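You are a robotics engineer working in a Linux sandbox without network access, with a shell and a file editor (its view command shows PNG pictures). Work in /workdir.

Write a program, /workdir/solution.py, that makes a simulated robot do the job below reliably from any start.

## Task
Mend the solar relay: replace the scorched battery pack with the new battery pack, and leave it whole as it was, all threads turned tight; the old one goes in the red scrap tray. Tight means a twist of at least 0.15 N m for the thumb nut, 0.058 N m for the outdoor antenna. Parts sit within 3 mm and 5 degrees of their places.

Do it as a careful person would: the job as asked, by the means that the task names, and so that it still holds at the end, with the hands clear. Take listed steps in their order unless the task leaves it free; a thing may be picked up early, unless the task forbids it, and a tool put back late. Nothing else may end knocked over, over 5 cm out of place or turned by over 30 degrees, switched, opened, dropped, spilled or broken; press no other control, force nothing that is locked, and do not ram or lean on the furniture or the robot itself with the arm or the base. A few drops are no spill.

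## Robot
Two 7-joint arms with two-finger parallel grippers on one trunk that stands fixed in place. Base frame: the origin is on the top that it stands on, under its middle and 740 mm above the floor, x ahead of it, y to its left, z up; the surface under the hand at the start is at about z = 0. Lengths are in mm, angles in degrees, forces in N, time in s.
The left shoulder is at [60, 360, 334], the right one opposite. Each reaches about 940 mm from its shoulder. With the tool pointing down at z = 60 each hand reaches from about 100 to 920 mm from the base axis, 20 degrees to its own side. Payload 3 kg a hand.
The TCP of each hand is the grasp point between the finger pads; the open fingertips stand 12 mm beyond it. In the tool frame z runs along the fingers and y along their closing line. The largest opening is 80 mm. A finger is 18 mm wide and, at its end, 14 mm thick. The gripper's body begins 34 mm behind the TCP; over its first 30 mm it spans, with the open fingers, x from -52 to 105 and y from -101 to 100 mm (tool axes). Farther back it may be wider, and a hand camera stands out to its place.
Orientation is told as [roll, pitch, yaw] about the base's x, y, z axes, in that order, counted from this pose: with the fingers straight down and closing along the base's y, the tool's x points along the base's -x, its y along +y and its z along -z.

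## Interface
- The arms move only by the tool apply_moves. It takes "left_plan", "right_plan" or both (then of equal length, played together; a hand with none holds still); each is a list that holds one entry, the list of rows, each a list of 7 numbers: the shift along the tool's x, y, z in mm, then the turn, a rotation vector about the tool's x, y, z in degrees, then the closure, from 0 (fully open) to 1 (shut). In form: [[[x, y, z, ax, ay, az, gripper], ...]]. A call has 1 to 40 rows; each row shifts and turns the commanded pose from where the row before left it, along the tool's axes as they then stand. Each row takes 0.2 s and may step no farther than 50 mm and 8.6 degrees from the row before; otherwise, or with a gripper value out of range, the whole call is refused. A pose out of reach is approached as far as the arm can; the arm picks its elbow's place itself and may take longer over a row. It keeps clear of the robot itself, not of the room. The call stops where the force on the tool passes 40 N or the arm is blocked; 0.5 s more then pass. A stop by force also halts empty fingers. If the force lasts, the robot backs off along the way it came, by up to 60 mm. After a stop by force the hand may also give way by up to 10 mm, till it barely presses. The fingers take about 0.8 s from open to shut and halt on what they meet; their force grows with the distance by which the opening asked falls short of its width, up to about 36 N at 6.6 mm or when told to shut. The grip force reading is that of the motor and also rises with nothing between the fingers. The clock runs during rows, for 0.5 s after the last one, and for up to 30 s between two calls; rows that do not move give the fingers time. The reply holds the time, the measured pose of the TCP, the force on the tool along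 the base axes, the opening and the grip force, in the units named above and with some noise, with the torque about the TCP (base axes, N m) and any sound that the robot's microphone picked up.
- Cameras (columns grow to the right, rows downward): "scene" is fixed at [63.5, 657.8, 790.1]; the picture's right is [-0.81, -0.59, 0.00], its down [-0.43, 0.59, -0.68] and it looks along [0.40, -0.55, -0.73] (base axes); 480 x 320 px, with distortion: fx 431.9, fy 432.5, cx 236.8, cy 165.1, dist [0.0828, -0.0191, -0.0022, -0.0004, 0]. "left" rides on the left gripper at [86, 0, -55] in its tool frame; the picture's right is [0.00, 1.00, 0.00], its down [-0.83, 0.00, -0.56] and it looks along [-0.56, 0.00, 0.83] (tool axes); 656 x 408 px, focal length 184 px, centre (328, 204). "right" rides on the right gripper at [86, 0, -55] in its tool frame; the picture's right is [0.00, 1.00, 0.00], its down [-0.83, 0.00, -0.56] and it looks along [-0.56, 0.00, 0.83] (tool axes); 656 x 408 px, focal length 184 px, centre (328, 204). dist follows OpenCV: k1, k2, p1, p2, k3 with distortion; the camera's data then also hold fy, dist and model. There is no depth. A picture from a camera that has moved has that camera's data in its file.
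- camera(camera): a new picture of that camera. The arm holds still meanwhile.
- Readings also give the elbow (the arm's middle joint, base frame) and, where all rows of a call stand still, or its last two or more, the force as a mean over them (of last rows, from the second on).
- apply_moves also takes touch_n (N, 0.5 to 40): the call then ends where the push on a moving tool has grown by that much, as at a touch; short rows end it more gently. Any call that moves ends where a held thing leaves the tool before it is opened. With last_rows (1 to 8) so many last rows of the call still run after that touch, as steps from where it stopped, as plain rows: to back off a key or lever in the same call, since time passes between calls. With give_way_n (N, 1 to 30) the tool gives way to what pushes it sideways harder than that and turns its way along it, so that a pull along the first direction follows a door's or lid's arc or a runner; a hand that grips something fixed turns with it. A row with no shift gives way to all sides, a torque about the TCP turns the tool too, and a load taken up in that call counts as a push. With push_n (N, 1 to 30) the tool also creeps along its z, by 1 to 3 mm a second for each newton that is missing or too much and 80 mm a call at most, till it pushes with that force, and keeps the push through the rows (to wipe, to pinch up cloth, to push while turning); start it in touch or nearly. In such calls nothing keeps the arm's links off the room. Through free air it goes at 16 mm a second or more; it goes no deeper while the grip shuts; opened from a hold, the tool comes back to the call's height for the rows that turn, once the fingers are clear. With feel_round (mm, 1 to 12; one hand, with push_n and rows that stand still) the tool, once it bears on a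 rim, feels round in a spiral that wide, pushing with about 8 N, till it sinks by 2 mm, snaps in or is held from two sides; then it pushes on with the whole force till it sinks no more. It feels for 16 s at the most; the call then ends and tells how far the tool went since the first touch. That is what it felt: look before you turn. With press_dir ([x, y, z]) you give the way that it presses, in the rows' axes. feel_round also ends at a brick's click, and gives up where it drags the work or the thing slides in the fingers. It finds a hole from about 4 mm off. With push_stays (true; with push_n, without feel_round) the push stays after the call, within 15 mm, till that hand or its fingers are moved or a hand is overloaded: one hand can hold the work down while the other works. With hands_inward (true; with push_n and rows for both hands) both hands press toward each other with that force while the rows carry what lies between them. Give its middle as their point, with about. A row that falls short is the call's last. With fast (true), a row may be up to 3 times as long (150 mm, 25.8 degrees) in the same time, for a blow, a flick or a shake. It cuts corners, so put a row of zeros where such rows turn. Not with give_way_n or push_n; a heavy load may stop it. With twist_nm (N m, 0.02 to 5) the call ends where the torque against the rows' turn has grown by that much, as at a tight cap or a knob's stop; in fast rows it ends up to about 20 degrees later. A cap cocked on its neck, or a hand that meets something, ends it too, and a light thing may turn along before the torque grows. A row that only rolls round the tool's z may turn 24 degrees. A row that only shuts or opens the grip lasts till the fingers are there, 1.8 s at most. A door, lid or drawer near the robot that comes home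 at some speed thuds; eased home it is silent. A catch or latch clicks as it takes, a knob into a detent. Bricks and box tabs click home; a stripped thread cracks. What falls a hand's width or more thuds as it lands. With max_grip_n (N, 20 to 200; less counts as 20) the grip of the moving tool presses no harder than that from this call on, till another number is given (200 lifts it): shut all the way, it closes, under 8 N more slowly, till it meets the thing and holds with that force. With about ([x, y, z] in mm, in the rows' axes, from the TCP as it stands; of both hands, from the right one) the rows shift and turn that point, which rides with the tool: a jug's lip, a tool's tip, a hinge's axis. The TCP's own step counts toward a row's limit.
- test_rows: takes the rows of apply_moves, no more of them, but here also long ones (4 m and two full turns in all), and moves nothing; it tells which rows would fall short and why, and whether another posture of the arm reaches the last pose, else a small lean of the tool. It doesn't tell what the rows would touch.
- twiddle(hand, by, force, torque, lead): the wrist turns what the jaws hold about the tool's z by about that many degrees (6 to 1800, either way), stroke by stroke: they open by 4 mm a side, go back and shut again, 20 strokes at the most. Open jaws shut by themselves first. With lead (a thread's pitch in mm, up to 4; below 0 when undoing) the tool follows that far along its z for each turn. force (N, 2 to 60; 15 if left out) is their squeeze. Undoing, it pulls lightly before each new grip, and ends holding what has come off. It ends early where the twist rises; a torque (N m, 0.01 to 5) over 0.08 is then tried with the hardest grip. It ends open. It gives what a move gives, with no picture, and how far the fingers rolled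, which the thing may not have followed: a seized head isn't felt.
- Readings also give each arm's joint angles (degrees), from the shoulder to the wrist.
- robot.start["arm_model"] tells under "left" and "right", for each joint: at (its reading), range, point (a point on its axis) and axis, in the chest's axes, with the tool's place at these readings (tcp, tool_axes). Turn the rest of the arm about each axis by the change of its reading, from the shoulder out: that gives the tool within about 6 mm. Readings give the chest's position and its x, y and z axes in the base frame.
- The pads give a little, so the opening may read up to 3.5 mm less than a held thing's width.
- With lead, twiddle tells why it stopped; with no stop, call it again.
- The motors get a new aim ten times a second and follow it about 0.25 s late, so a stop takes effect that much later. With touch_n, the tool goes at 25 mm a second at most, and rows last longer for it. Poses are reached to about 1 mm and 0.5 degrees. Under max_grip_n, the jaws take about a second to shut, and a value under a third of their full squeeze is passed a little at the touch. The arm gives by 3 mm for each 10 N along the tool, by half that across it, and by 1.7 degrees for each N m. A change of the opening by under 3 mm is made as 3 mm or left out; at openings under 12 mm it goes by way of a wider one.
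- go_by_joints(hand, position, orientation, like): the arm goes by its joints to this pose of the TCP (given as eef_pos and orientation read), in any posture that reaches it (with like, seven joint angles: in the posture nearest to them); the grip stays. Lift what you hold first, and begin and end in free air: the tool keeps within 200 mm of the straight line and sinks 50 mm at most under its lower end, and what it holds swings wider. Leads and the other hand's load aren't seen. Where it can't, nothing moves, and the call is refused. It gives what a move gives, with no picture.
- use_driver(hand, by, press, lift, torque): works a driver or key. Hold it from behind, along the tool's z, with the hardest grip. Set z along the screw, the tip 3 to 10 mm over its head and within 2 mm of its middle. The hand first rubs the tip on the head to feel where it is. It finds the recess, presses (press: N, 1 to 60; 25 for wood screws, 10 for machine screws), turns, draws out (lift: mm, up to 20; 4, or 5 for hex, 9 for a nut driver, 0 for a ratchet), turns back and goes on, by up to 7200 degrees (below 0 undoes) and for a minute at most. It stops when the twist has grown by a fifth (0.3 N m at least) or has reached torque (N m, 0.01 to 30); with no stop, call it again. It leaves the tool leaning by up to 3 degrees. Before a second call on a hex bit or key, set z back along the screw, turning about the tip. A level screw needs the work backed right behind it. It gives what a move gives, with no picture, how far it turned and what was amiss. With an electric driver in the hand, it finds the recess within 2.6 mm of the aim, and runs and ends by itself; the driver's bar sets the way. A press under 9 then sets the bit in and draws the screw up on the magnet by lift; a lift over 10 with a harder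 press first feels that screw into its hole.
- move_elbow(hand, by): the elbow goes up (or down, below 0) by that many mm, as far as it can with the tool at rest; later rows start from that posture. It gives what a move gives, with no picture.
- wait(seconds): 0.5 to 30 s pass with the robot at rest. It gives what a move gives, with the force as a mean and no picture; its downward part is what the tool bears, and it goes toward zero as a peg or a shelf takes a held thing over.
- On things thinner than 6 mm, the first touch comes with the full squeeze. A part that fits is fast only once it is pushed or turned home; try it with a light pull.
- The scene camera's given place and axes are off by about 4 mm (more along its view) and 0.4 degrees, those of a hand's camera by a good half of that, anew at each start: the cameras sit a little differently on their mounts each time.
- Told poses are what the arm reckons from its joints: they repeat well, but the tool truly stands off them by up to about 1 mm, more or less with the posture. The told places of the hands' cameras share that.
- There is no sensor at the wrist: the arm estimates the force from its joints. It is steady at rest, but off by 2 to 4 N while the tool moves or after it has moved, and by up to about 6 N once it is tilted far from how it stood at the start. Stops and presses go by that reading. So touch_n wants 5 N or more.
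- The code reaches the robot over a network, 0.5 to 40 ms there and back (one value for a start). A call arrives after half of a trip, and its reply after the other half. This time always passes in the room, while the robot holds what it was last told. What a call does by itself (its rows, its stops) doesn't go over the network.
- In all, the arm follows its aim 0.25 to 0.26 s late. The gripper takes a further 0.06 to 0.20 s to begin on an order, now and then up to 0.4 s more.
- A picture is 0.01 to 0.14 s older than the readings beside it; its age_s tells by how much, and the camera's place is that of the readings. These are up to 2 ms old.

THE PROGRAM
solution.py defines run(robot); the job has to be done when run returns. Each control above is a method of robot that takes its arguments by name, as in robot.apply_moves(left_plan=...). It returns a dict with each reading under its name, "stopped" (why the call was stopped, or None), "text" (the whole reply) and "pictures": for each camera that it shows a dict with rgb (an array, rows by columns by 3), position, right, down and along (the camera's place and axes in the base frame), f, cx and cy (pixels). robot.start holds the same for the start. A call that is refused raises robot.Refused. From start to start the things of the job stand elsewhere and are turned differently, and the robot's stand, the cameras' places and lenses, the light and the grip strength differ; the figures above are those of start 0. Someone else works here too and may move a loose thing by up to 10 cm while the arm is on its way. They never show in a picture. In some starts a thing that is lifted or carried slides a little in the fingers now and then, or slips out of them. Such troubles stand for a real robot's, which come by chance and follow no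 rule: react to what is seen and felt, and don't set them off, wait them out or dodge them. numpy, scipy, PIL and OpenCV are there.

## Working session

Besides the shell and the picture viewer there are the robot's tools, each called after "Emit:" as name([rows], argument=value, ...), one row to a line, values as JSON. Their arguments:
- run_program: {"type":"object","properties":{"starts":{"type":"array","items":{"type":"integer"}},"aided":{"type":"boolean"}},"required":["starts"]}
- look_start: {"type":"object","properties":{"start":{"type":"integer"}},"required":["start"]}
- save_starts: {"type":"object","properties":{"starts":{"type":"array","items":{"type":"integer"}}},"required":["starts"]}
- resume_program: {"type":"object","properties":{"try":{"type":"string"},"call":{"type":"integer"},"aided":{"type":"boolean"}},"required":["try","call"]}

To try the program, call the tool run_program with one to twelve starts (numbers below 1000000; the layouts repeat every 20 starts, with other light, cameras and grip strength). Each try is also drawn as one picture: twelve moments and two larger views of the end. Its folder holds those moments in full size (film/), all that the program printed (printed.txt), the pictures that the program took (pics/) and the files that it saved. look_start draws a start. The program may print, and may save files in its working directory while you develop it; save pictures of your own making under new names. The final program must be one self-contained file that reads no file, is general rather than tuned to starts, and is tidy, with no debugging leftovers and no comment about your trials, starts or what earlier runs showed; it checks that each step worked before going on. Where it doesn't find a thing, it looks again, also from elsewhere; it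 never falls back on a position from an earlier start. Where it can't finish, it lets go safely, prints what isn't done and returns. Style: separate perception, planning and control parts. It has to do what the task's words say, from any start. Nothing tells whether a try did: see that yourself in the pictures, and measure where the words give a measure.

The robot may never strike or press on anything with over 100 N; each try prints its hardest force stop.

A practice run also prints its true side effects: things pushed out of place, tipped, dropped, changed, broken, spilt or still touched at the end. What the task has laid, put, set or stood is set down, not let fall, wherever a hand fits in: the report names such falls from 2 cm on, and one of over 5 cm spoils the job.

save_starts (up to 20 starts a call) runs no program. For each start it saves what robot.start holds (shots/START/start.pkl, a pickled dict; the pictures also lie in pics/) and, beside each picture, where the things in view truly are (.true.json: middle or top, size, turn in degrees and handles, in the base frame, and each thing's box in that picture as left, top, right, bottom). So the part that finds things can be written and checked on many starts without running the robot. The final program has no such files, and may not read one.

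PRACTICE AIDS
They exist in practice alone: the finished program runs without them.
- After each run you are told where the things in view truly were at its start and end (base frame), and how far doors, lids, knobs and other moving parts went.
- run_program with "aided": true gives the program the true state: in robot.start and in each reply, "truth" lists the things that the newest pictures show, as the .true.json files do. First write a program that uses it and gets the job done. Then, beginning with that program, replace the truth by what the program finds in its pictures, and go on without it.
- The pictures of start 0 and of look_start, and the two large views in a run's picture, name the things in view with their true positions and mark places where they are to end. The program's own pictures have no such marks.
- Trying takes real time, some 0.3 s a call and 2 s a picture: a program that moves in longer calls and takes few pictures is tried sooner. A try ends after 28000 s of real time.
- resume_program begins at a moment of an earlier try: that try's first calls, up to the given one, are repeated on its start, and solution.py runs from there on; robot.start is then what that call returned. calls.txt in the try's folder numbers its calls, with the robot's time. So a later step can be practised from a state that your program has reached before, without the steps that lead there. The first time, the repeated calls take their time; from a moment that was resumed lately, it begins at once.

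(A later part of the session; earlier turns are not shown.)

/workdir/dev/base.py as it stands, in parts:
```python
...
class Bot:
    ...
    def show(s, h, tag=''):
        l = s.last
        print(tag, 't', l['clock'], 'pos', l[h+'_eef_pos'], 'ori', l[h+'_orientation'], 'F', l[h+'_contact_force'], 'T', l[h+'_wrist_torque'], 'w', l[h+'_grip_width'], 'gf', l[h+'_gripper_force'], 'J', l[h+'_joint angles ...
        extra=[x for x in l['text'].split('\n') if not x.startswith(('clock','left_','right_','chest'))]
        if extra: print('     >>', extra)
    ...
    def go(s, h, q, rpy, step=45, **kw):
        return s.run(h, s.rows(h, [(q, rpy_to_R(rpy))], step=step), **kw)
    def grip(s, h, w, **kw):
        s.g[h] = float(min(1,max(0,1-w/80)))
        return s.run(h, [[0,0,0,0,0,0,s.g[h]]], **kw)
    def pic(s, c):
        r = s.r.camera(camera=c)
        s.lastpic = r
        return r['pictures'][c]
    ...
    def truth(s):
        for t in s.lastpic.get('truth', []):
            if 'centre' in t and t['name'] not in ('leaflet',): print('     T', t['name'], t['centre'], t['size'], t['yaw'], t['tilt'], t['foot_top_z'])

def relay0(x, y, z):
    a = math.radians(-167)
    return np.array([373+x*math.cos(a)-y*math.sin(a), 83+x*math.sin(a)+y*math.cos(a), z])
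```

View /workdir/pics/m.png

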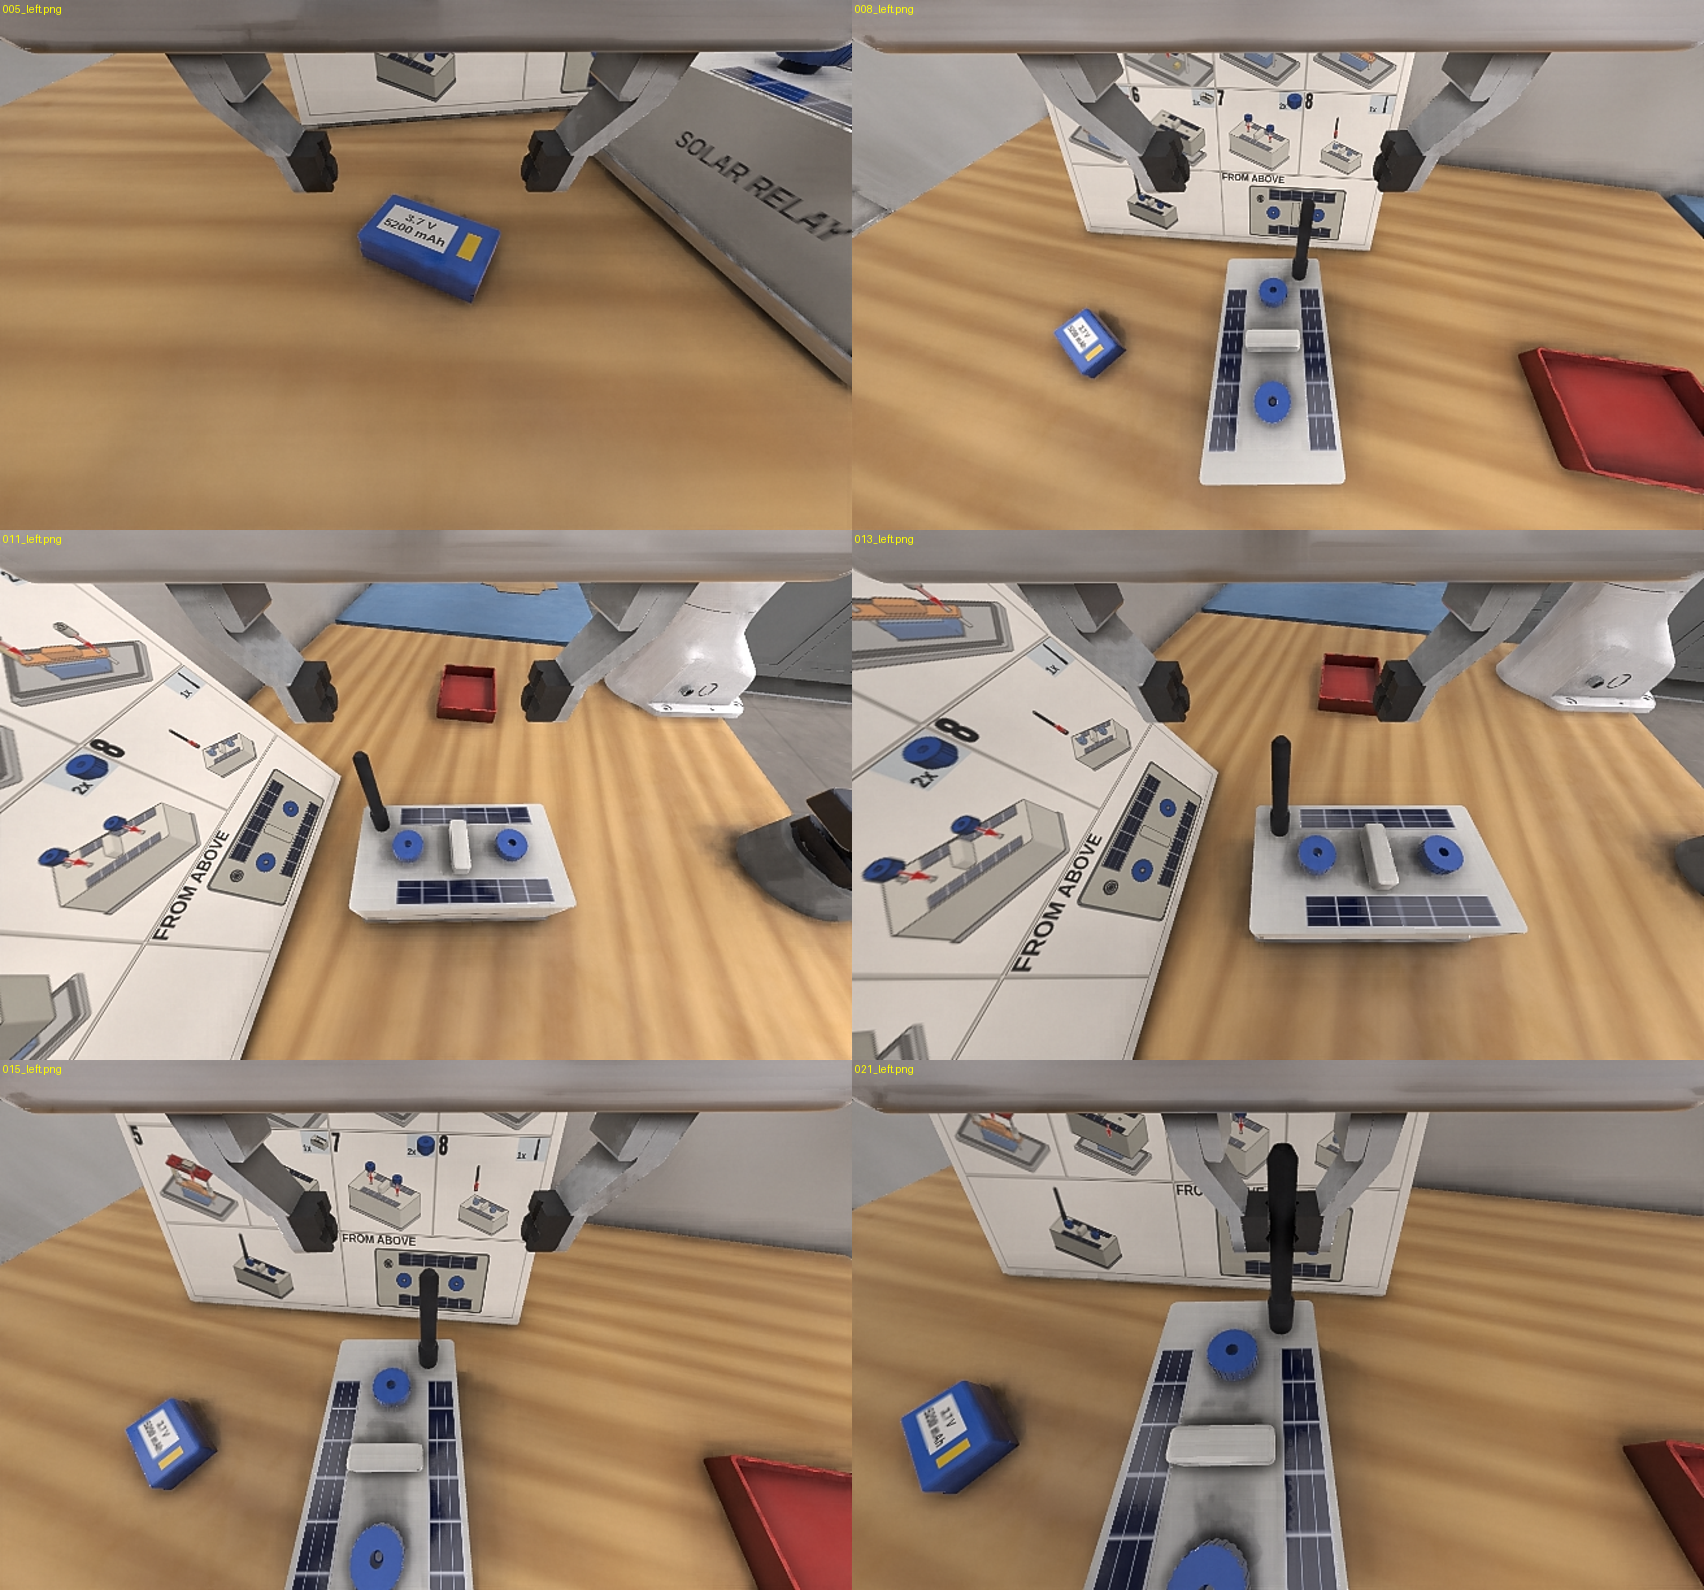

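```bash
cd /workdir; python3 - <<'EOF'
s=open('dev/base.py').read()
s=s.replace("""if not x.startswith(('clock','left_','right_','chest'))]""","""if not x.startswith(('clock','left_','right_','chest','left joints','right joints'))]""")
s=s.replace("""'F', l[h+'_contact_force'],""","""'F', l.get(h+'_mean force',l[h+'_contact_force']),""")
s=s.replace("""'J', l[h+'_joint angles'], 'stop', l['stopped'])""","""'J7', l[h+'_joint angles'][6], l['stopped'] or '')""")
s=s.replace("""def relay0""","""    def roll(s, h, deg, dz=0, step=24, **kw):
        n = math.ceil(abs(deg)/step)
        return s.run(h, [[0,0,dz/n,0,0,deg/n,s.g[h]]]*n, **kw)
    def dz(s, h, d, n=1, still=0, **kw):
        return s.run(h, [[0,0,d/n,0,0,0,s.g[h]]]*n+[[0,0,0,0,0,0,s.g[h]]]*still, **kw)

def relay0""")
open('dev/base.py','w').write(s)
EOF
cat > dev/e3.py <<'EOF'
def run(robot):
    b = Bot(robot); h='left'
    b.grip(h, 20)
    b.go(h, [447,75,142.3], [0,0,54])
    for k in range(5):
        b.roll(h, 280)
        b.grip(h, 0, max_grip_n=20)
        b.roll(h, -280, -0.7)
        b.dz(h, 0, 1, 2)
        f0=b.last[h+'_mean force'][2]
        b.dz(h, -2.5, 1, 3)
        f1=b.last[h+'_mean force'][2]
        b.pic(h); b.truth()
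        if abs(f1-f0)<2.5: break
        b.dz(h, 2.5, 1)
        b.grip(h, 20)
    b.dz(h,-20,4, touch_n=6)
    b.pic(h); b.truth()
EOF
cat dev/base.py dev/e3.py > solution.py
```

```text
(no output)
```

Emit:
resume_program(try="004_start0", call=19, aided=true)

```text
start 0: the program ran to its end; ended at 105 s after 10 calls; force stops 0; side effects: re whip is still touched; picture: runs/005_start0/film.png
truly, at the start (base frame, mm): relay base middle [373.0, 83.0, 38.0], turned -167.0 degrees; solar cover middle [373.0, 83.0, 47.0], turned -167.0 degrees; new battery pack middle [346.0, 286.0, 10.0], turned -117.0 degrees; thumb nut middle [416.0, 93.0, 75.0], turned -167.0 degrees; thumb nut middle [330.0, 73.0, 75.0], turned -167.0 degrees; outdoor antenna middle [447.0, 74.0, 115.0], turned -167.0 degrees; red scrap tray top [397.0, -251.0, 4.0], turned -86.0 degrees; leaflet middle [614.0, 207.0, 133.0], turned -82.0 degrees; red scrap tray middle [397.0, -251.0, 12.0], turned -86.0 degrees
truly, at the end (base frame, mm): relay base middle [373.0, 85.0, 38.0], turned -166.0 degrees; solar cover middle [373.0, 85.0, 47.0], turned -166.0 degrees; new battery pack middle [346.0, 286.0, 10.0], turned -117.0 degrees; thumb nut middle [416.0, 96.0, 75.0], turned -166.0 degrees; thumb nut middle [331.0, 74.0, 75.0], turned -166.0 degrees; outdoor antenna middle [447.0, 76.0, 142.0], turned -31.0 degrees; red scrap tray top [397.0, -251.0, 4.0], turned -86.0 degrees; leaflet middle [614.0, 207.0, 133.0], turned -82.0 degrees; red scrap tray middle [397.0, -251.0, 12.0], turned -86.0 degrees
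move t 93.3 pos [447.2, 74.9, 142.1] ori [0.2, 0.6, 54.3] F [-0.85, 0.29, -1.48] T [0.01, -0.16, -0.12] w 20.6 gf 0.0 J7 92.7 
move t 94.0 pos [447.1, 74.8, 142.1] ori [0.0, 0.2, 54.3] F [0.0, 0.1, -1.5] T [0.08, -0.15, -0.15] w 20.6 gf 0.2 J7 93.5 
move t 97.0 pos [446.8, 75.3, 142.1] ori [-0.1, 0.2, 133.5] F [0.8, -0.4, -0.3] T [-0.04, 0.0, -0.06] w 20.6 gf 0.1 J7 -179.1 
move t 98.3 pos [446.5, 75.5, 142.3] ori [-0.1, 0.2, 134.0] F [1.2, -0.7, -0.18] T [-0.01, 0.05, -0.03] w 9.6 gf 20.9 J7 -178.6 
move t 101.2 pos [446.9, 75.9, 143.5] ori [0.1, -0.3, 54.4] F [1.5, -0.2, -1.6] T [0.38, -0.15, -0.13] w 9.6 gf 21.4 J7 93.9 
move t 102.3 pos [446.8, 75.9, 143.5] ori [0.1, -0.3, 53.8] F [1.02, -0.58, -1.73] T [0.41, -0.13, -0.1] w 9.6 gf 21.2 J7 93.2 
move t 103.6 pos [446.7, 75.7, 145.6] ori [0.1, -0.1, 53.8] F [-0.47, -1.36, -2.6] T [0.26, -0.01, -0.13] w 9.6 gf 21.4 J7 92.8 
     T relay base [373.0, 85.0, 38.0] [184.0, 100.0, 76.0] -166.0 0 [0.0, 76.0]
     T solar cover [373.0, 85.0, 47.0] [180.0, 96.0, 75.0] -166.0 0 [10.0, 85.0]
     T new battery pack [346.0, 286.0, 10.0] [68.0, 38.0, 20.0] -117.0 0 [0.0, 20.0]
     T thumb nut [416.0, 96.0, 75.0] [25.0, 25.0, 16.0] -166.0 0 [67.0, 83.0]
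     T thumb nut [331.0, 74.0, 75.0] [25.0, 25.0, 16.0] -166.0 0 [67.0, 83.0]
     T outdoor antenna [447.0, 76.0, 121.0] [15.0, 15.0, 96.0] -31.0 1 [73.0, 169.0]
     T red scrap tray [397.0, -251.0, 12.0] [140.0, 100.0, 24.0] -86.0 0 [0.0, 24.0]
move t 105.0 pos [447.4, 75.2, 166.2] ori [0.1, -0.1, 53.8] F [-0.6, -2.2, -2.9] T [0.28, -0.03, -0.23] w 9.6 gf 21.5 J7 91.7 
     T relay base [373.0, 85.0, 38.0] [184.0, 100.0, 76.0] -166.0 0 [0.0, 76.0]
     T solar cover [373.0, 85.0, 47.0] [180.0, 96.0, 75.0] -166.0 0 [10.0, 85.0]
     T new battery pack [346.0, 286.0, 10.0] [68.0, 38.0, 20.0] -117.0 0 [0.0, 20.0]
     T thumb nut [416.0, 96.0, 75.0] [25.0, 25.0, 16.0] -166.0 0 [67.0, 83.0]
     T thumb nut [331.0, 74.0, 75.0] [25.0, 25.0, 16.0] -166.0 0 [67.0, 83.0]
     T outdoor antenna [447.0, 76.0, 142.0] [15.0, 15.0, 96.0] -31.0 1 [93.0, 190.0]
     T red scrap tray [397.0, -251.0, 12.0] [140.0, 100.0, 24.0] -86.0 0 [0.0, 24.0]
```

```bash
cd /workdir; cat runs/004*/calls.txt | tail -4; grep -v -e "T solar" -e "T new" -e "T red" -e "T thumb" runs/005*/printed.txt; ls runs/005*/pics/*.png
```

```text
17 19.8 s apply_moves
18 19.8 s camera
19 92.1 s twiddle
20 92.1 s camera
move t 93.3 pos [447.2, 74.9, 142.1] ori [0.2, 0.6, 54.3] F [-0.85, 0.29, -1.48] T [0.01, -0.16, -0.12] w 20.6 gf 0.0 J7 92.7 
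move t 94.0 pos [447.1, 74.8, 142.1] ori [0.0, 0.2, 54.3] F [0.0, 0.1, -1.5] T [0.08, -0.15, -0.15] w 20.6 gf 0.2 J7 93.5 
move t 97.0 pos [446.8, 75.3, 142.1] ori [-0.1, 0.2, 133.5] F [0.8, -0.4, -0.3] T [-0.04, 0.0, -0.06] w 20.6 gf 0.1 J7 -179.1 
move t 98.3 pos [446.5, 75.5, 142.3] ori [-0.1, 0.2, 134.0] F [1.2, -0.7, -0.18] T [-0.01, 0.05, -0.03] w 9.6 gf 20.9 J7 -178.6 
move t 101.2 pos [446.9, 75.9, 143.5] ori [0.1, -0.3, 54.4] F [1.5, -0.2, -1.6] T [0.38, -0.15, -0.13] w 9.6 gf 21.4 J7 93.9 
move t 102.3 pos [446.8, 75.9, 143.5] ori [0.1, -0.3, 53.8] F [1.02, -0.58, -1.73] T [0.41, -0.13, -0.1] w 9.6 gf 21.2 J7 93.2 
move t 103.6 pos [446.7, 75.7, 145.6] ori [0.1, -0.1, 53.8] F [-0.47, -1.36, -2.6] T [0.26, -0.01, -0.13] w 9.6 gf 21.4 J7 92.8 
     T relay base [373.0, 85.0, 38.0] [184.0, 100.0, 76.0] -166.0 0 [0.0, 76.0]
     T outdoor antenna [447.0, 76.0, 121.0] [15.0, 15.0, 96.0] -31.0 1 [73.0, 169.0]
move t 105.0 pos [447.4, 75.2, 166.2] ori [0.1, -0.1, 53.8] F [-0.6, -2.2, -2.9] T [0.28, -0.03, -0.23] w 9.6 gf 21.5 J7 91.7 
     T relay base [373.0, 85.0, 38.0] [184.0, 100.0, 76.0] -166.0 0 [0.0, 76.0]
     T outdoor antenna [447.0, 76.0, 142.0] [15.0, 15.0, 96.0] -31.0 1 [93.0, 190.0]
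runs/005_start0/pics/034_left.png
runs/005_start0/pics/036_left.png
```

```bash
cd /workdir; cat > dev/e4.py <<'EOF'
def rel(x,y,z):
    a = math.radians(-166)
    return np.array([373.3+x*math.cos(a)-y*math.sin(a), 84.8+x*math.sin(a)+y*math.cos(a), z])
def unscrew(b,h,p,y0):
    b.go(h, [p[0],p[1],120],[0,0,y0])
    b.grip(h, 32); b.pic(h)
    b.go(h, p,[0,0,y0], step=12, touch_n=8)
    for k in range(8):
        b.grip(h, 0, max_grip_n=30)
        b.roll(h, -240, -0.7)
        b.dz(h, 0, 1, 1)
        f0=b.last[h+'_mean force'][2]
        b.dz(h, -2.5, 1, 3)
        f1=b.last[h+'_mean force'][2]
        if k in (0,2,3,4,5): b.pic(h); b.truth()
        if abs(f1-f0)<2.5: break
        b.dz(h, 2.5, 1)
        b.grip(h, 32)
        b.roll(h, 240)
    b.dz(h,-40,4); b.pic(h)
def run(robot):
    b = Bot(robot); h='left'; b.g[h]=1
    b.go(h, [447,75,200], [0,0,50])
    b.go(h, [460,-90,200], [0,0,-20])
    b.go(h, [460,-90,82], [0,0,-20]); b.pic(h)
    b.dz(h, 16, 8, touch_n=5); b.pic(h); b.truth()
    b.grip(h, 30)
    b.dz(h, -130, 4); b.pic(h); b.truth()
    b.go(h, rel(44,0,200), [0,0,-100])
    unscrew(b,h,rel(44,0,82),-190) if False else None
    b.go(h, rel(44,0,160), [0,0,-190])
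    unscrew(b,h,rel(44,0,82),-190)
    b.go(h, [250,200,125], [0,0,0])
    b.go(h, [250,200,25], [0,0,0])
    b.dz(h, 16, 8, touch_n=5); b.pic(h); b.truth()
    b.grip(h, 40)
    b.dz(h, -110, 4)
EOF
cat dev/base.py dev/e4.py > solution.py
```

```text
(no output)
```

Emit:
resume_program(try="005_start0", call=29, aided=true)

```text
start 0: the program ran to its end; ended at 224 s after 84 calls; force stops 0; side effects: none; picture: runs/006_start0/film.png
truly, at the start (base frame, mm): relay base middle [373.0, 83.0, 38.0], turned -167.0 degrees; solar cover middle [373.0, 83.0, 47.0], turned -167.0 degrees; new battery pack middle [346.0, 286.0, 10.0], turned -117.0 degrees; thumb nut middle [416.0, 93.0, 75.0], turned -167.0 degrees; thumb nut middle [330.0, 73.0, 75.0], turned -167.0 degrees; outdoor antenna middle [447.0, 74.0, 115.0], turned -167.0 degrees; red scrap tray top [397.0, -251.0, 4.0], turned -86.0 degrees; leaflet middle [614.0, 207.0, 133.0], turned -82.0 degrees; red scrap tray middle [397.0, -251.0, 12.0], turned -86.0 degrees
truly, at the end (base frame, mm): relay base middle [373.0, 86.0, 38.0], turned -166.0 degrees; solar cover middle [374.0, 86.0, 47.0], turned -166.0 degrees; new battery pack middle [346.0, 286.0, 10.0], turned -117.0 degrees; thumb nut middle [416.0, 97.0, 75.0], turned -166.0 degrees; thumb nut middle [331.0, 75.0, 80.0], turned -55.0 degrees; outdoor antenna middle [461.0, -90.0, 48.0], turned -105.0 degrees; red scrap tray top [397.0, -251.0, 4.0], turned -86.0 degrees; leaflet middle [614.0, 207.0, 133.0], turned -82.0 degrees; red scrap tray middle [397.0, -251.0, 12.0], turned -86.0 degrees
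ori [-0.1, 0.0, 170.1] F [-1.32, -1.2, -0.59] T [0.04, -0.2, -0.16] w 23.8 gf 27.3 J7 -133.1 
move t 207.7 pos [330.1, 74.1, 89.7] ori [0.1, 0.1, 50.5] F [-3.4, -2.7, 0.3] T [0.09, -0.12, -0.13] w 23.8 gf 27.8 J7 98.4 
move t 208.6 pos [330.1, 74.1, 89.7] ori [0.1, 0.1, 50.5] F [-3.41, -2.79, 0.36] T [0.08, -0.14, -0.13] w 23.8 gf 27.9 J7 98.4 
move t 209.9 pos [330.4, 74.8, 90.1] ori [0.2, 0.1, 50.3] F [-3.1, -1.75, -3.79] T [0.07, -0.1, -0.11] w 23.8 gf 26.8 J7 97.9 
move t 210.7 pos [330.4, 74.3, 89.7] ori [0.1, 0.0, 50.3] F [-3.7, 0.1, -0.4] T [0.11, -0.1, -0.1] w 23.8 gf 27.0 J7 98.3 
move t 211.6 pos [330.8, 74.3, 89.8] ori [0.1, 0.0, 50.3] F [-1.37, -0.43, 0.17] T [0.04, -0.13, -0.05] w 31.9 gf 0.1 J7 98.3 
move t 214.1 pos [330.9, 73.9, 89.8] ori [0.0, 0.2, 169.4] F [1.7, -1.1, -0.7] T [0.0, 0.11, 0.03] w 31.9 gf 0.1 J7 -133.2 
move t 215.4 pos [331.0, 74.6, 130.1] ori [0.0, 0.2, 170.0] F [-2.3, -1.0, -2.0] T [0.05, -0.29, 0.04] w 31.9 gf 0.0 J7 -146.2 
move t 218.9 pos [282.4, 149.2, 126.5] ori [-0.3, -0.1, 68.5] F [1.9, -1.6, -1.4] T [0.12, 0.14, 0.06] w 31.9 gf 0.1 J7 -208.4 
     >> ["left hand out of reach, approached as far as the arm can: row 14 (row 14: the arm would meet the robot's body; short by 6.0 mm and 7.0 degrees)"]
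move t 219.6 pos [282.6, 149.4, 126.6] ori [-0.2, -0.1, 68.6] F [1.8, -1.6, -1.4] T [0.12, 0.12, 0.07] w 31.9 gf 0.0 J7 -208.3 
     >> ["left hand out of reach, approached as far as the arm can: row 1 (row 1: the arm would meet the robot's body; short by 13.0 mm and 8.0 degrees)"]
move t 221.7 pos [282.7, 149.4, 124.6] ori [-0.2, -0.1, 68.6] F [0.4, -2.0, 0.2] T [0.2, -0.03, 0.0] w 31.9 gf 0.0 J7 -208.2 
     T relay base [373.0, 86.0, 38.0] [184.0, 100.0, 76.0] -166.0 0 [0.0, 76.0]
     T solar cover [374.0, 86.0, 47.0] [180.0, 96.0, 75.0] -166.0 0 [10.0, 85.0]
     T new battery pack [346.0, 286.0, 10.0] [68.0, 38.0, 20.0] -117.0 0 [0.0, 20.0]
     T thumb nut [416.0, 97.0, 75.0] [25.0, 25.0, 16.0] -166.0 0 [67.0, 83.0]
     T thumb nut [331.0, 75.0, 80.0] [25.0, 25.0, 16.0] -55.0 0 [72.0, 88.0]
     T outdoor antenna [461.0, -90.0, 48.0] [15.0, 15.0, 96.0] -105.0 0 [0.0, 96.0]
     T red scrap tray [397.0, -251.0, 12.0] [140.0, 100.0, 24.0] -86.0 0 [0.0, 24.0]
move t 222.7 pos [282.7, 149.4, 124.6] ori [-0.2, -0.1, 68.6] F [0.52, -2.08, 0.14] T [0.19, -0.02, 0.01] w 40.0 gf 0.1 J7 -208.2 
move t 224.0 pos [282.6, 150.1, 234.9] ori [-0.2, 0.0, 68.6] F [-0.2, -1.6, -3.2] T [0.12, -0.05, -0.13] w 40.0 gf 0.0 J7 -208.6
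```

```bash
cd /workdir; cat runs/005*/calls.txt | tail -3; grep -v -e "T solar" -e "T new" -e "T red"  runs/006*/printed.txt; ls runs/006*/pics/*.png | xargs -n1 basename | tr '\n' ' '
```

```text
27 103.6 s camera
28 105.0 s apply_moves
29 105.0 s camera
move t 105.7 pos [446.8, 75.6, 199.4] ori [-0.2, 0.1, 50.6] F [0.5, -1.0, -2.8] T [0.22, 0.0, -0.08] w 9.6 gf 21.1 J7 86.8 
move t 108.0 pos [458.7, -90.2, 200.2] ori [0.0, 0.0, -20.2] F [0.3, -1.2, -0.7] T [0.02, 0.08, -0.2] w 9.6 gf 20.9 J7 35.3 
move t 109.2 pos [460.1, -90.9, 82.2] ori [-0.1, 0.1, -20.0] F [0.1, -0.5, -0.9] T [0.12, 0.07, -0.14] w 9.6 gf 21.0 J7 40.8 
move t 111.0 pos [459.7, -90.3, 72.7] ori [0.0, 0.1, -20.0] F [-0.9, -1.6, 1.9] T [0.29, -0.06, -0.04] w 9.6 gf 21.4 J7 41.2 stopped in row 6 (left hand): the force on the tool changed by as much as was asked; the commanded pose now lies on the row's line, as far along as the tool got
     >> ["stopped in row 6 (left hand): the force on the tool changed by as much as was asked; the commanded pose now lies on the row's line, as far along as the tool got"]
     T relay base [373.0, 85.0, 38.0] [184.0, 100.0, 76.0] -166.0 0 [0.0, 76.0]
     T thumb nut [416.0, 96.0, 75.0] [25.0, 25.0, 16.0] -166.0 0 [67.0, 83.0]
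     T thumb nut [331.0, 74.0, 75.0] [25.0, 25.0, 16.0] -166.0 0 [67.0, 83.0]
     T outdoor antenna [460.0, -90.0, 48.0] [15.0, 15.0, 96.0] -105.0 1 [0.0, 96.0]
move t 111.9 pos [459.7, -90.3, 72.6] ori [0.0, 0.1, -20.0] F [-0.84, -1.65, 1.61] T [0.27, -0.08, -0.05] w 29.6 gf 0.1 J7 41.2 
move t 113.2 pos [460.7, -90.6, 202.0] ori [0.0, 0.1, -20.0] F [-1.7, -2.3, -0.8] T [0.15, -0.18, -0.11] w 29.6 gf 0.0 J7 35.7 
     T relay base [373.0, 85.0, 38.0] [184.0, 100.0, 76.0] -166.0 0 [0.0, 76.0]
     T thumb nut [416.0, 96.0, 75.0] [25.0, 25.0, 16.0] -166.0 0 [67.0, 83.0]
     T thumb nut [331.0, 74.0, 75.0] [25.0, 25.0, 16.0] -166.0 0 [67.0, 83.0]
     T outdoor antenna [461.0, -90.0, 48.0] [15.0, 15.0, 96.0] -105.0 0 [0.0, 96.0]
move t 116.0 pos [330.4, 74.2, 200.2] ori [0.2, 0.0, -100.2] F [-0.4, -1.8, -1.2] T [0.16, -0.02, 0.03] w 29.6 gf 0.1 J7 -61.6 
move t 118.9 pos [330.0, 74.7, 159.7] ori [0.1, 0.0, 170.1] F [0.5, -1.0, 0.6] T [0.01, 0.05, -0.04] w 29.6 gf 0.1 J7 -146.4 
move t 119.6 pos [330.9, 73.4, 119.8] ori [-0.1, -0.2, 170.1] F [-3.7, 0.0, -0.9] T [-0.04, -0.45, -0.08] w 29.6 gf 0.1 J7 -143.3 
move t 120.3 pos [330.8, 73.6, 120.2] ori [-0.1, -0.2, 170.1] F [-2.42, -0.03, -1.44] T [-0.07, -0.26, -0.06] w 32.8 gf 0.2 J7 -143.4 
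move t 122.4 pos [331.1, 74.0, 81.9] ori [-0.1, -0.2, 170.1] F [-1.1, -2.3, -0.7] T [0.04, -0.05, -0.02] w 32.8 gf 0.0 J7 -138.7 
move t 123.5 pos [330.6, 74.0, 82.0] ori [0.3, 0.2, 170.0] F [-0.76, -4.57, -0.62] T [0.23, -0.19, -0.04] w 24.4 gf 28.1 J7 -138.7 
move t 126.0 pos [330.3, 74.0, 82.5] ori [-0.3, 0.1, 50.2] F [-1.8, -4.4, -0.9] T [0.11, -0.09, -0.07] w 24.4 gf 28.4 J7 92.0 
move t 126.9 pos [330.3, 74.0, 82.5] ori [-0.3, 0.1, 50.2] F [-1.99, -4.14, -0.78] T [0.07, -0.07, -0.09] w 24.4 gf 28.0 J7 91.9 
move t 128.2 pos [330.7, 74.9, 83.3] ori [0.0, 0.1, 49.9] F [-0.8, -2.18, -6.57] T [0.29, -0.09, -0.11] w 24.4 gf 27.9 J7 91.5 
     T relay base [373.0, 86.0, 39.0] [184.0, 100.0, 76.0] -166.0 0 [0.0, 77.0]
     T thumb nut [416.0, 96.0, 75.0] [25.0, 25.0, 16.0] -166.0 0 [67.0, 83.0]
     T thumb nut [331.0, 75.0, 76.0] [25.0, 25.0, 16.0] 73.0 0 [68.0, 84.0]
     T outdoor antenna [461.0, -90.0, 48.0] [15.0, 15.0, 96.0] -105.0 0 [0.0, 96.0]
move t 129.0 pos [330.2, 74.5, 82.6] ori [-0.1, 0.0, 49.8] F [-1.8, -2.6, -2.6] T [0.28, -0.23, -0.12] w 24.4 gf 27.5 J7 91.8 
move t 129.9 pos [330.6, 74.3, 82.8] ori [-0.1, 0.0, 49.8] F [-0.38, -1.85, -1.32] T [0.12, -0.21, -0.11] w 32.5 gf 0.1 J7 91.9 
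move t 132.4 pos [331.0, 74.4, 82.4] ori [0.1, 0.2, 169.5] F [-1.0, -0.7, -0.7] T [-0.06, -0.05, -0.17] w 32.5 gf 0.0 J7 -137.2 
move t 133.5 pos [331.0, 74.4, 82.4] ori [0.1, 0.2, 169.8] F [-1.59, -0.65, -0.64] T [-0.06, -0.12, -0.15] w 24.4 gf 26.4 J7 -136.8 
move t 136.0 pos [330.8, 74.4, 83.2] ori [0.0, -0.3, 50.2] F [-3.0, -1.7, -0.6] T [0.1, -0.33, -0.03] w 24.4 gf 26.8 J7 93.2 
move t 137.7 pos [330.8, 74.7, 83.5] ori [0.0, -0.2, 49.9] F [-1.34, -1.63, -0.93] T [0.14, -0.32, -0.05] w 24.4 gf 27.2 J7 92.7 
move t 139.0 pos [330.8, 74.8, 85.3] ori [0.3, -0.2, 49.9] F [-0.01, -1.14, -7.79] T [0.16, -0.16, -0.11] w 24.4 gf 27.0 J7 92.9 
move t 139.7 pos [329.9, 74.0, 83.8] ori [0.0, -0.3, 49.9] F [-3.0, -1.3, -3.9] T [0.05, -0.14, -0.13] w 24.4 gf 26.9 J7 93.1 
move t 141.8 pos [329.7, 74.0, 83.1] ori [0.0, -0.3, 49.8] F [-0.56, -1.8, -1.59] T [0.13, -0.02, -0.04] w 32.2 gf 0.1 J7 93.0 
move t 144.4 pos [330.8, 74.5, 83.4] ori [0.2, 0.1, 169.7] F [0.7, -2.5, -0.3] T [0.3, 0.08, 0.0] w 32.2 gf 0.0 J7 -136.2 
move t 145.5 pos [330.7, 74.2, 83.4] ori [0.1, 0.1, 170.0] F [1.08, -2.9, -0.31] T [0.29, 0.13, -0.06] w 24.4 gf 26.6 J7 -135.8 
move t 148.8 pos [330.9, 74.6, 84.1] ori [0.2, -0.3, 50.1] F [-0.3, -0.5, -4.4] T [0.01, 0.06, -0.13] w 24.1 gf 26.1 J7 94.4 
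move t 149.7 pos [330.9, 74.4, 84.2] ori [0.2, -0.2, 50.1] F [-0.08, -0.4, -4.66] T [0.07, 0.11, -0.11] w 24.1 gf 26.4 J7 94.3 
move t 151.0 pos [331.0, 75.0, 86.3] ori [0.1, -0.1, 50.1] F [-0.86, -0.75, -7.76] T [0.13, 0.03, -0.16] w 24.1 gf 26.5 J7 94.1 
     T relay base [374.0, 86.0, 40.0] [184.0, 100.0, 76.0] -166.0 1 [0.0, 79.0]
     T thumb nut [417.0, 97.0, 76.0] [25.0, 25.0, 16.0] -166.0 1 [67.0, 84.0]
     T thumb nut [331.0, 76.0, 79.0] [25.0, 25.0, 16.0] -170.0 1 [71.0, 87.0]
     T outdoor antenna [461.0, -90.0, 48.0] [15.0, 15.0, 96.0] -105.0 0 [0.0, 96.0]
move t 151.7 pos [330.0, 74.4, 84.7] ori [-0.1, -0.2, 50.1] F [-2.8, -2.1, -4.5] T [0.19, 0.03, -0.16] w 24.1 gf 26.5 J7 94.4 
move t 154.3 pos [329.6, 74.2, 83.8] ori [-0.2, -0.1, 50.1] F [-0.41, -0.97, -2.31] T [0.07, 0.12, -0.2] w 32.2 gf 0.1 J7 94.2 
move t 156.8 pos [331.4, 74.4, 84.4] ori [-0.1, 0.2, 169.4] F [-0.7, -1.3, -1.1] T [0.1, -0.11, -0.08] w 32.2 gf 0.1 J7 -135.3 
move t 158.0 pos [331.5, 74.6, 84.3] ori [0.1, 0.2, 170.0] F [-0.58, -0.54, 0.2] T [0.05, -0.06, 0.0] w 24.1 gf 27.6 J7 -135.1 
move t 161.2 pos [330.6, 74.4, 85.0] ori [0.3, -0.3, 49.9] F [0.3, -0.6, -2.6] T [0.04, -0.03, 0.09] w 24.1 gf 27.0 J7 95.1 
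move t 162.2 pos [330.8, 74.2, 85.1] ori [0.3, -0.3, 50.0] F [0.53, -0.75, -2.8] T [0.08, -0.01, 0.11] w 24.1 gf 27.3 J7 95.2 
move t 163.5 pos [330.6, 74.2, 87.2] ori [0.3, -0.2, 49.9] F [1.11, -0.9, -8.18] T [0.04, 0.06, 0.08] w 24.1 gf 27.7 J7 95.1 
     T relay base [374.0, 86.0, 39.0] [184.0, 100.0, 76.0] -166.0 1 [0.0, 79.0]
     T thumb nut [417.0, 96.0, 76.0] [25.0, 25.0, 16.0] -166.0 1 [67.0, 84.0]
     T thumb nut [331.0, 75.0, 80.0] [25.0, 25.0, 16.0] 66.0 1 [71.0, 88.0]
     T outdoor antenna [461.0, -90.0, 48.0] [15.0, 15.0, 96.0] -105.0 0 [0.0, 96.0]
move t 164.2 pos [330.3, 73.9, 86.1] ori [0.3, -0.3, 49.9] F [-2.2, -1.7, -4.3] T [0.0, 0.03, 0.04] w 24.1 gf 27.6 J7 95.3 
move t 166.4 pos [330.6, 74.4, 84.9] ori [-0.2, -0.2, 49.9] F [0.12, -0.55, -1.51] T [-0.13, 0.16, 0.07] w 31.9 gf 0.1 J7 95.1 
move t 168.9 pos [330.8, 74.3, 85.7] ori [0.1, 0.3, 169.6] F [-1.4, -1.6, -1.9] T [0.28, -0.08, -0.09] w 31.9 gf 0.0 J7 -135.2 
move t 170.0 pos [330.8, 74.5, 85.7] ori [0.0, 0.1, 170.0] F [-2.34, -1.82, -0.87] T [0.3, -0.14, -0.06] w 23.8 gf 26.7 J7 -134.8 
move t 172.5 pos [330.0, 73.9, 86.3] ori [0.0, 0.1, 50.1] F [-4.4, -2.6, -0.5] T [0.25, -0.14, 0.09] w 23.8 gf 26.6 J7 94.7 
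move t 173.4 pos [330.0, 73.9, 86.3] ori [0.0, 0.1, 50.1] F [-4.2, -2.98, -0.94] T [0.27, -0.15, 0.1] w 23.8 gf 27.1 J7 94.6 
move t 174.8 pos [330.8, 74.3, 87.4] ori [0.1, 0.0, 50.0] F [-1.05, -1.93, -6.32] T [0.18, 0.03, 0.13] w 23.8 gf 26.3 J7 95.0 
     T relay base [374.0, 85.0, 39.0] [184.0, 100.0, 76.0] -166.0 1 [0.0, 78.0]
     T thumb nut [417.0, 96.0, 75.0] [25.0, 25.0, 16.0] -166.0 1 [67.0, 83.0]
     T thumb nut [331.0, 75.0, 79.0] [25.0, 25.0, 16.0] -54.0 0 [71.0, 87.0]
     T outdoor antenna [461.0, -90.0, 48.0] [15.0, 15.0, 96.0] -105.0 0 [0.0, 96.0]
move t 175.5 pos [330.4, 73.8, 86.3] ori [-0.1, -0.3, 50.0] F [-3.9, -2.7, -2.8] T [0.25, -0.07, 0.01] w 23.8 gf 26.8 J7 95.7 
move t 176.8 pos [330.6, 73.6, 86.2] ori [0.0, -0.3, 50.1] F [-0.71, -1.55, -1.16] T [0.18, -0.06, 0.04] w 31.9 gf 0.1 J7 95.7 
move t 179.3 pos [330.6, 74.3, 86.3] ori [-0.1, 0.4, 169.6] F [0.1, -0.8, -0.7] T [0.06, 0.03, 0.12] w 31.9 gf 0.2 J7 -134.7 
move t 180.4 pos [330.5, 74.1, 86.4] ori [-0.1, 0.4, 170.2] F [0.24, -1.36, -1.2] T [0.14, 0.12, -0.01] w 23.8 gf 26.7 J7 -134.0 
move t 183.9 pos [330.6, 74.3, 87.2] ori [0.0, 0.0, 50.0] F [-0.5, 0.3, -0.3] T [-0.14, -0.08, -0.04] w 23.8 gf 27.2 J7 96.5 
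move t 184.8 pos [330.6, 74.3, 87.2] ori [0.0, 0.0, 50.0] F [-0.36, 0.31, -0.36] T [-0.14, -0.07, -0.02] w 23.8 gf 26.7 J7 96.5 
move t 186.2 pos [330.5, 74.4, 89.1] ori [0.2, 0.1, 50.0] F [-0.11, -1.73, -8.44] T [0.22, -0.01, 0.04] w 23.8 gf 26.7 J7 96.1 
     T relay base [373.0, 85.0, 39.0] [184.0, 100.0, 76.0] -166.0 1 [0.0, 79.0]
     T thumb nut [416.0, 96.0, 75.0] [25.0, 25.0, 16.0] -166.0 1 [67.0, 84.0]
     T thumb nut [331.0, 74.0, 81.0] [25.0, 25.0, 16.0] -174.0 1 [73.0, 89.0]
     T outdoor antenna [461.0, -90.0, 48.0] [15.0, 15.0, 96.0] -105.0 0 [0.0, 96.0]
move t 186.9 pos [330.0, 74.0, 88.1] ori [0.0, -0.1, 50.0] F [-2.5, -2.4, -3.7] T [0.26, -0.12, 0.01] w 23.8 gf 27.1 J7 96.8 
move t 189.0 pos [329.7, 73.8, 87.3] ori [-0.1, -0.1, 50.0] F [-1.87, -2.92, -1.05] T [0.35, -0.22, 0.05] w 31.9 gf 0.2 J7 97.0 
move t 191.5 pos [330.9, 74.2, 87.3] ori [0.1, 0.2, 169.4] F [1.2, -1.3, -1.3] T [0.17, 0.06, -0.14] w 31.9 gf 0.0 J7 -134.2 
move t 192.6 pos [330.4, 74.2, 87.4] ori [0.2, 0.2, 170.0] F [0.85, -2.85, -0.61] T [0.13, 0.15, -0.15] w 23.8 gf 28.5 J7 -133.7 
move t 195.1 pos [330.9, 73.9, 88.0] ori [-0.1, 0.1, 50.0] F [-0.7, -1.8, -0.1] T [0.0, -0.07, -0.04] w 23.8 gf 28.2 J7 97.4 
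move t 196.8 pos [330.8, 74.1, 88.1] ori [0.0, 0.1, 50.0] F [-0.79, -1.48, -0.28] T [0.05, -0.05, -0.06] w 23.8 gf 28.4 J7 97.4 
move t 198.1 pos [330.6, 74.3, 90.0] ori [0.2, 0.2, 50.1] F [-0.94, -1.94, -7.04] T [0.16, 0.08, -0.01] w 23.8 gf 28.1 J7 97.0 
move t 198.8 pos [330.4, 73.9, 89.0] ori [-0.1, 0.0, 50.0] F [-3.1, -2.6, -3.8] T [0.19, -0.1, -0.01] w 23.8 gf 28.7 J7 97.7 
move t 201.5 pos [330.2, 73.5, 88.3] ori [-0.2, 0.0, 50.0] F [-1.94, -1.16, -0.42] T [0.04, -0.13, 0.13] w 31.9 gf 0.0 J7 98.0 
move t 204.1 pos [330.9, 74.2, 89.0] ori [-0.1, 0.0, 169.6] F [-1.2, -1.6, -0.1] T [0.03, -0.14, -0.18] w 31.9 gf 0.1 J7 -133.5 
move t 205.2 pos [331.0, 74.5, 88.9] ori [-0.1, 0.0, 170.1] F [-1.32, -1.2, -0.59] T [0.04, -0.2, -0.16] w 23.8 gf 27.3 J7 -133.1 
move t 207.7 pos [330.1, 74.1, 89.7] ori [0.1, 0.1, 50.5] F [-3.4, -2.7, 0.3] T [0.09, -0.12, -0.13] w 23.8 gf 27.8 J7 98.4 
move t 208.6 pos [330.1, 74.1, 89.7] ori [0.1, 0.1, 50.5] F [-3.41, -2.79, 0.36] T [0.08, -0.14, -0.13] w 23.8 gf 27.9 J7 98.4 
move t 209.9 pos [330.4, 74.8, 90.1] ori [0.2, 0.1, 50.3] F [-3.1, -1.75, -3.79] T [0.07, -0.1, -0.11] w 23.8 gf 26.8 J7 97.9 
move t 210.7 pos [330.4, 74.3, 89.7] ori [0.1, 0.0, 50.3] F [-3.7, 0.1, -0.4] T [0.11, -0.1, -0.1] w 23.8 gf 27.0 J7 98.3 
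move t 211.6 pos [330.8, 74.3, 89.8] ori [0.1, 0.0, 50.3] F [-1.37, -0.43, 0.17] T [0.04, -0.13, -0.05] w 31.9 gf 0.1 J7 98.3 
move t 214.1 pos [330.9, 73.9, 89.8] ori [0.0, 0.2, 169.4] F [1.7, -1.1, -0.7] T [0.0, 0.11, 0.03] w 31.9 gf 0.1 J7 -133.2 
move t 215.4 pos [331.0, 74.6, 130.1] ori [0.0, 0.2, 170.0] F [-2.3, -1.0, -2.0] T [0.05, -0.29, 0.04] w 31.9 gf 0.0 J7 -146.2 
move t 218.9 pos [282.4, 149.2, 126.5] ori [-0.3, -0.1, 68.5] F [1.9, -1.6, -1.4] T [0.12, 0.14, 0.06] w 31.9 gf 0.1 J7 -208.4 
     >> ["left hand out of reach, approached as far as the arm can: row 14 (row 14: the arm would meet the robot's body; short by 6.0 mm and 7.0 degrees)"]
move t 219.6 pos [282.6, 149.4, 126.6] ori [-0.2, -0.1, 68.6] F [1.8, -1.6, -1.4] T [0.12, 0.12, 0.07] w 31.9 gf 0.0 J7 -208.3 
     >> ["left hand out of reach, approached as far as the arm can: row 1 (row 1: the arm would meet the robot's body; short by 13.0 mm and 8.0 degrees)"]
move t 221.7 pos [282.7, 149.4, 124.6] ori [-0.2, -0.1, 68.6] F [0.4, -2.0, 0.2] T [0.2, -0.03, 0.0] w 31.9 gf 0.0 J7 -208.2 
     T relay base [373.0, 86.0, 38.0] [184.0, 100.0, 76.0] -166.0 0 [0.0, 76.0]
     T thumb nut [416.0, 97.0, 75.0] [25.0, 25.0, 16.0] -166.0 0 [67.0, 83.0]
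     T thumb nut [331.0, 75.0, 80.0] [25.0, 25.0, 16.0] -55.0 0 [72.0, 88.0]
     T outdoor antenna [461.0, -90.0, 48.0] [15.0, 15.0, 96.0] -105.0 0 [0.0, 96.0]
move t 222.7 pos [282.7, 149.4, 124.6] ori [-0.2, -0.1, 68.6] F [0.52, -2.08, 0.14] T [0.19, -0.02, 0.01] w 40.0 gf 0.1 J7 -208.2 
move t 224.0 pos [282.6, 150.1, 234.9] ori [-0.2, 0.0, 68.6] F [-0.2, -1.6, -3.2] T [0.12, -0.05, -0.13] w 40.0 gf 0.0 J7 -208.6 
038_left.png 043_left.png 045_left.png 048_left.png 054_left.png 061_left.png 079_left.png 089_left.png 098_left.png 107_left.png 128_left.png 133_left.png 
```

```bash
cd /workdir; tail -14 runs/006*/calls.txt | tr '\n' ';'; python3 dev/mont.py 006 38 45 48 54 128 133 -s 1.6 -x 128,60,528,360 -c 3
```

```text
100 207.7 s apply_moves;101 208.6 s apply_moves;102 209.9 s apply_moves;103 210.7 s apply_moves;104 211.6 s apply_moves;105 214.1 s apply_moves;106 215.4 s apply_moves;107 215.4 s camera;108 218.9 s apply_moves;109 219.6 s apply_moves;110 221.7 s apply_moves;111 221.8 s camera;112 222.7 s apply_moves;113 224.0 s apply_moves;
```

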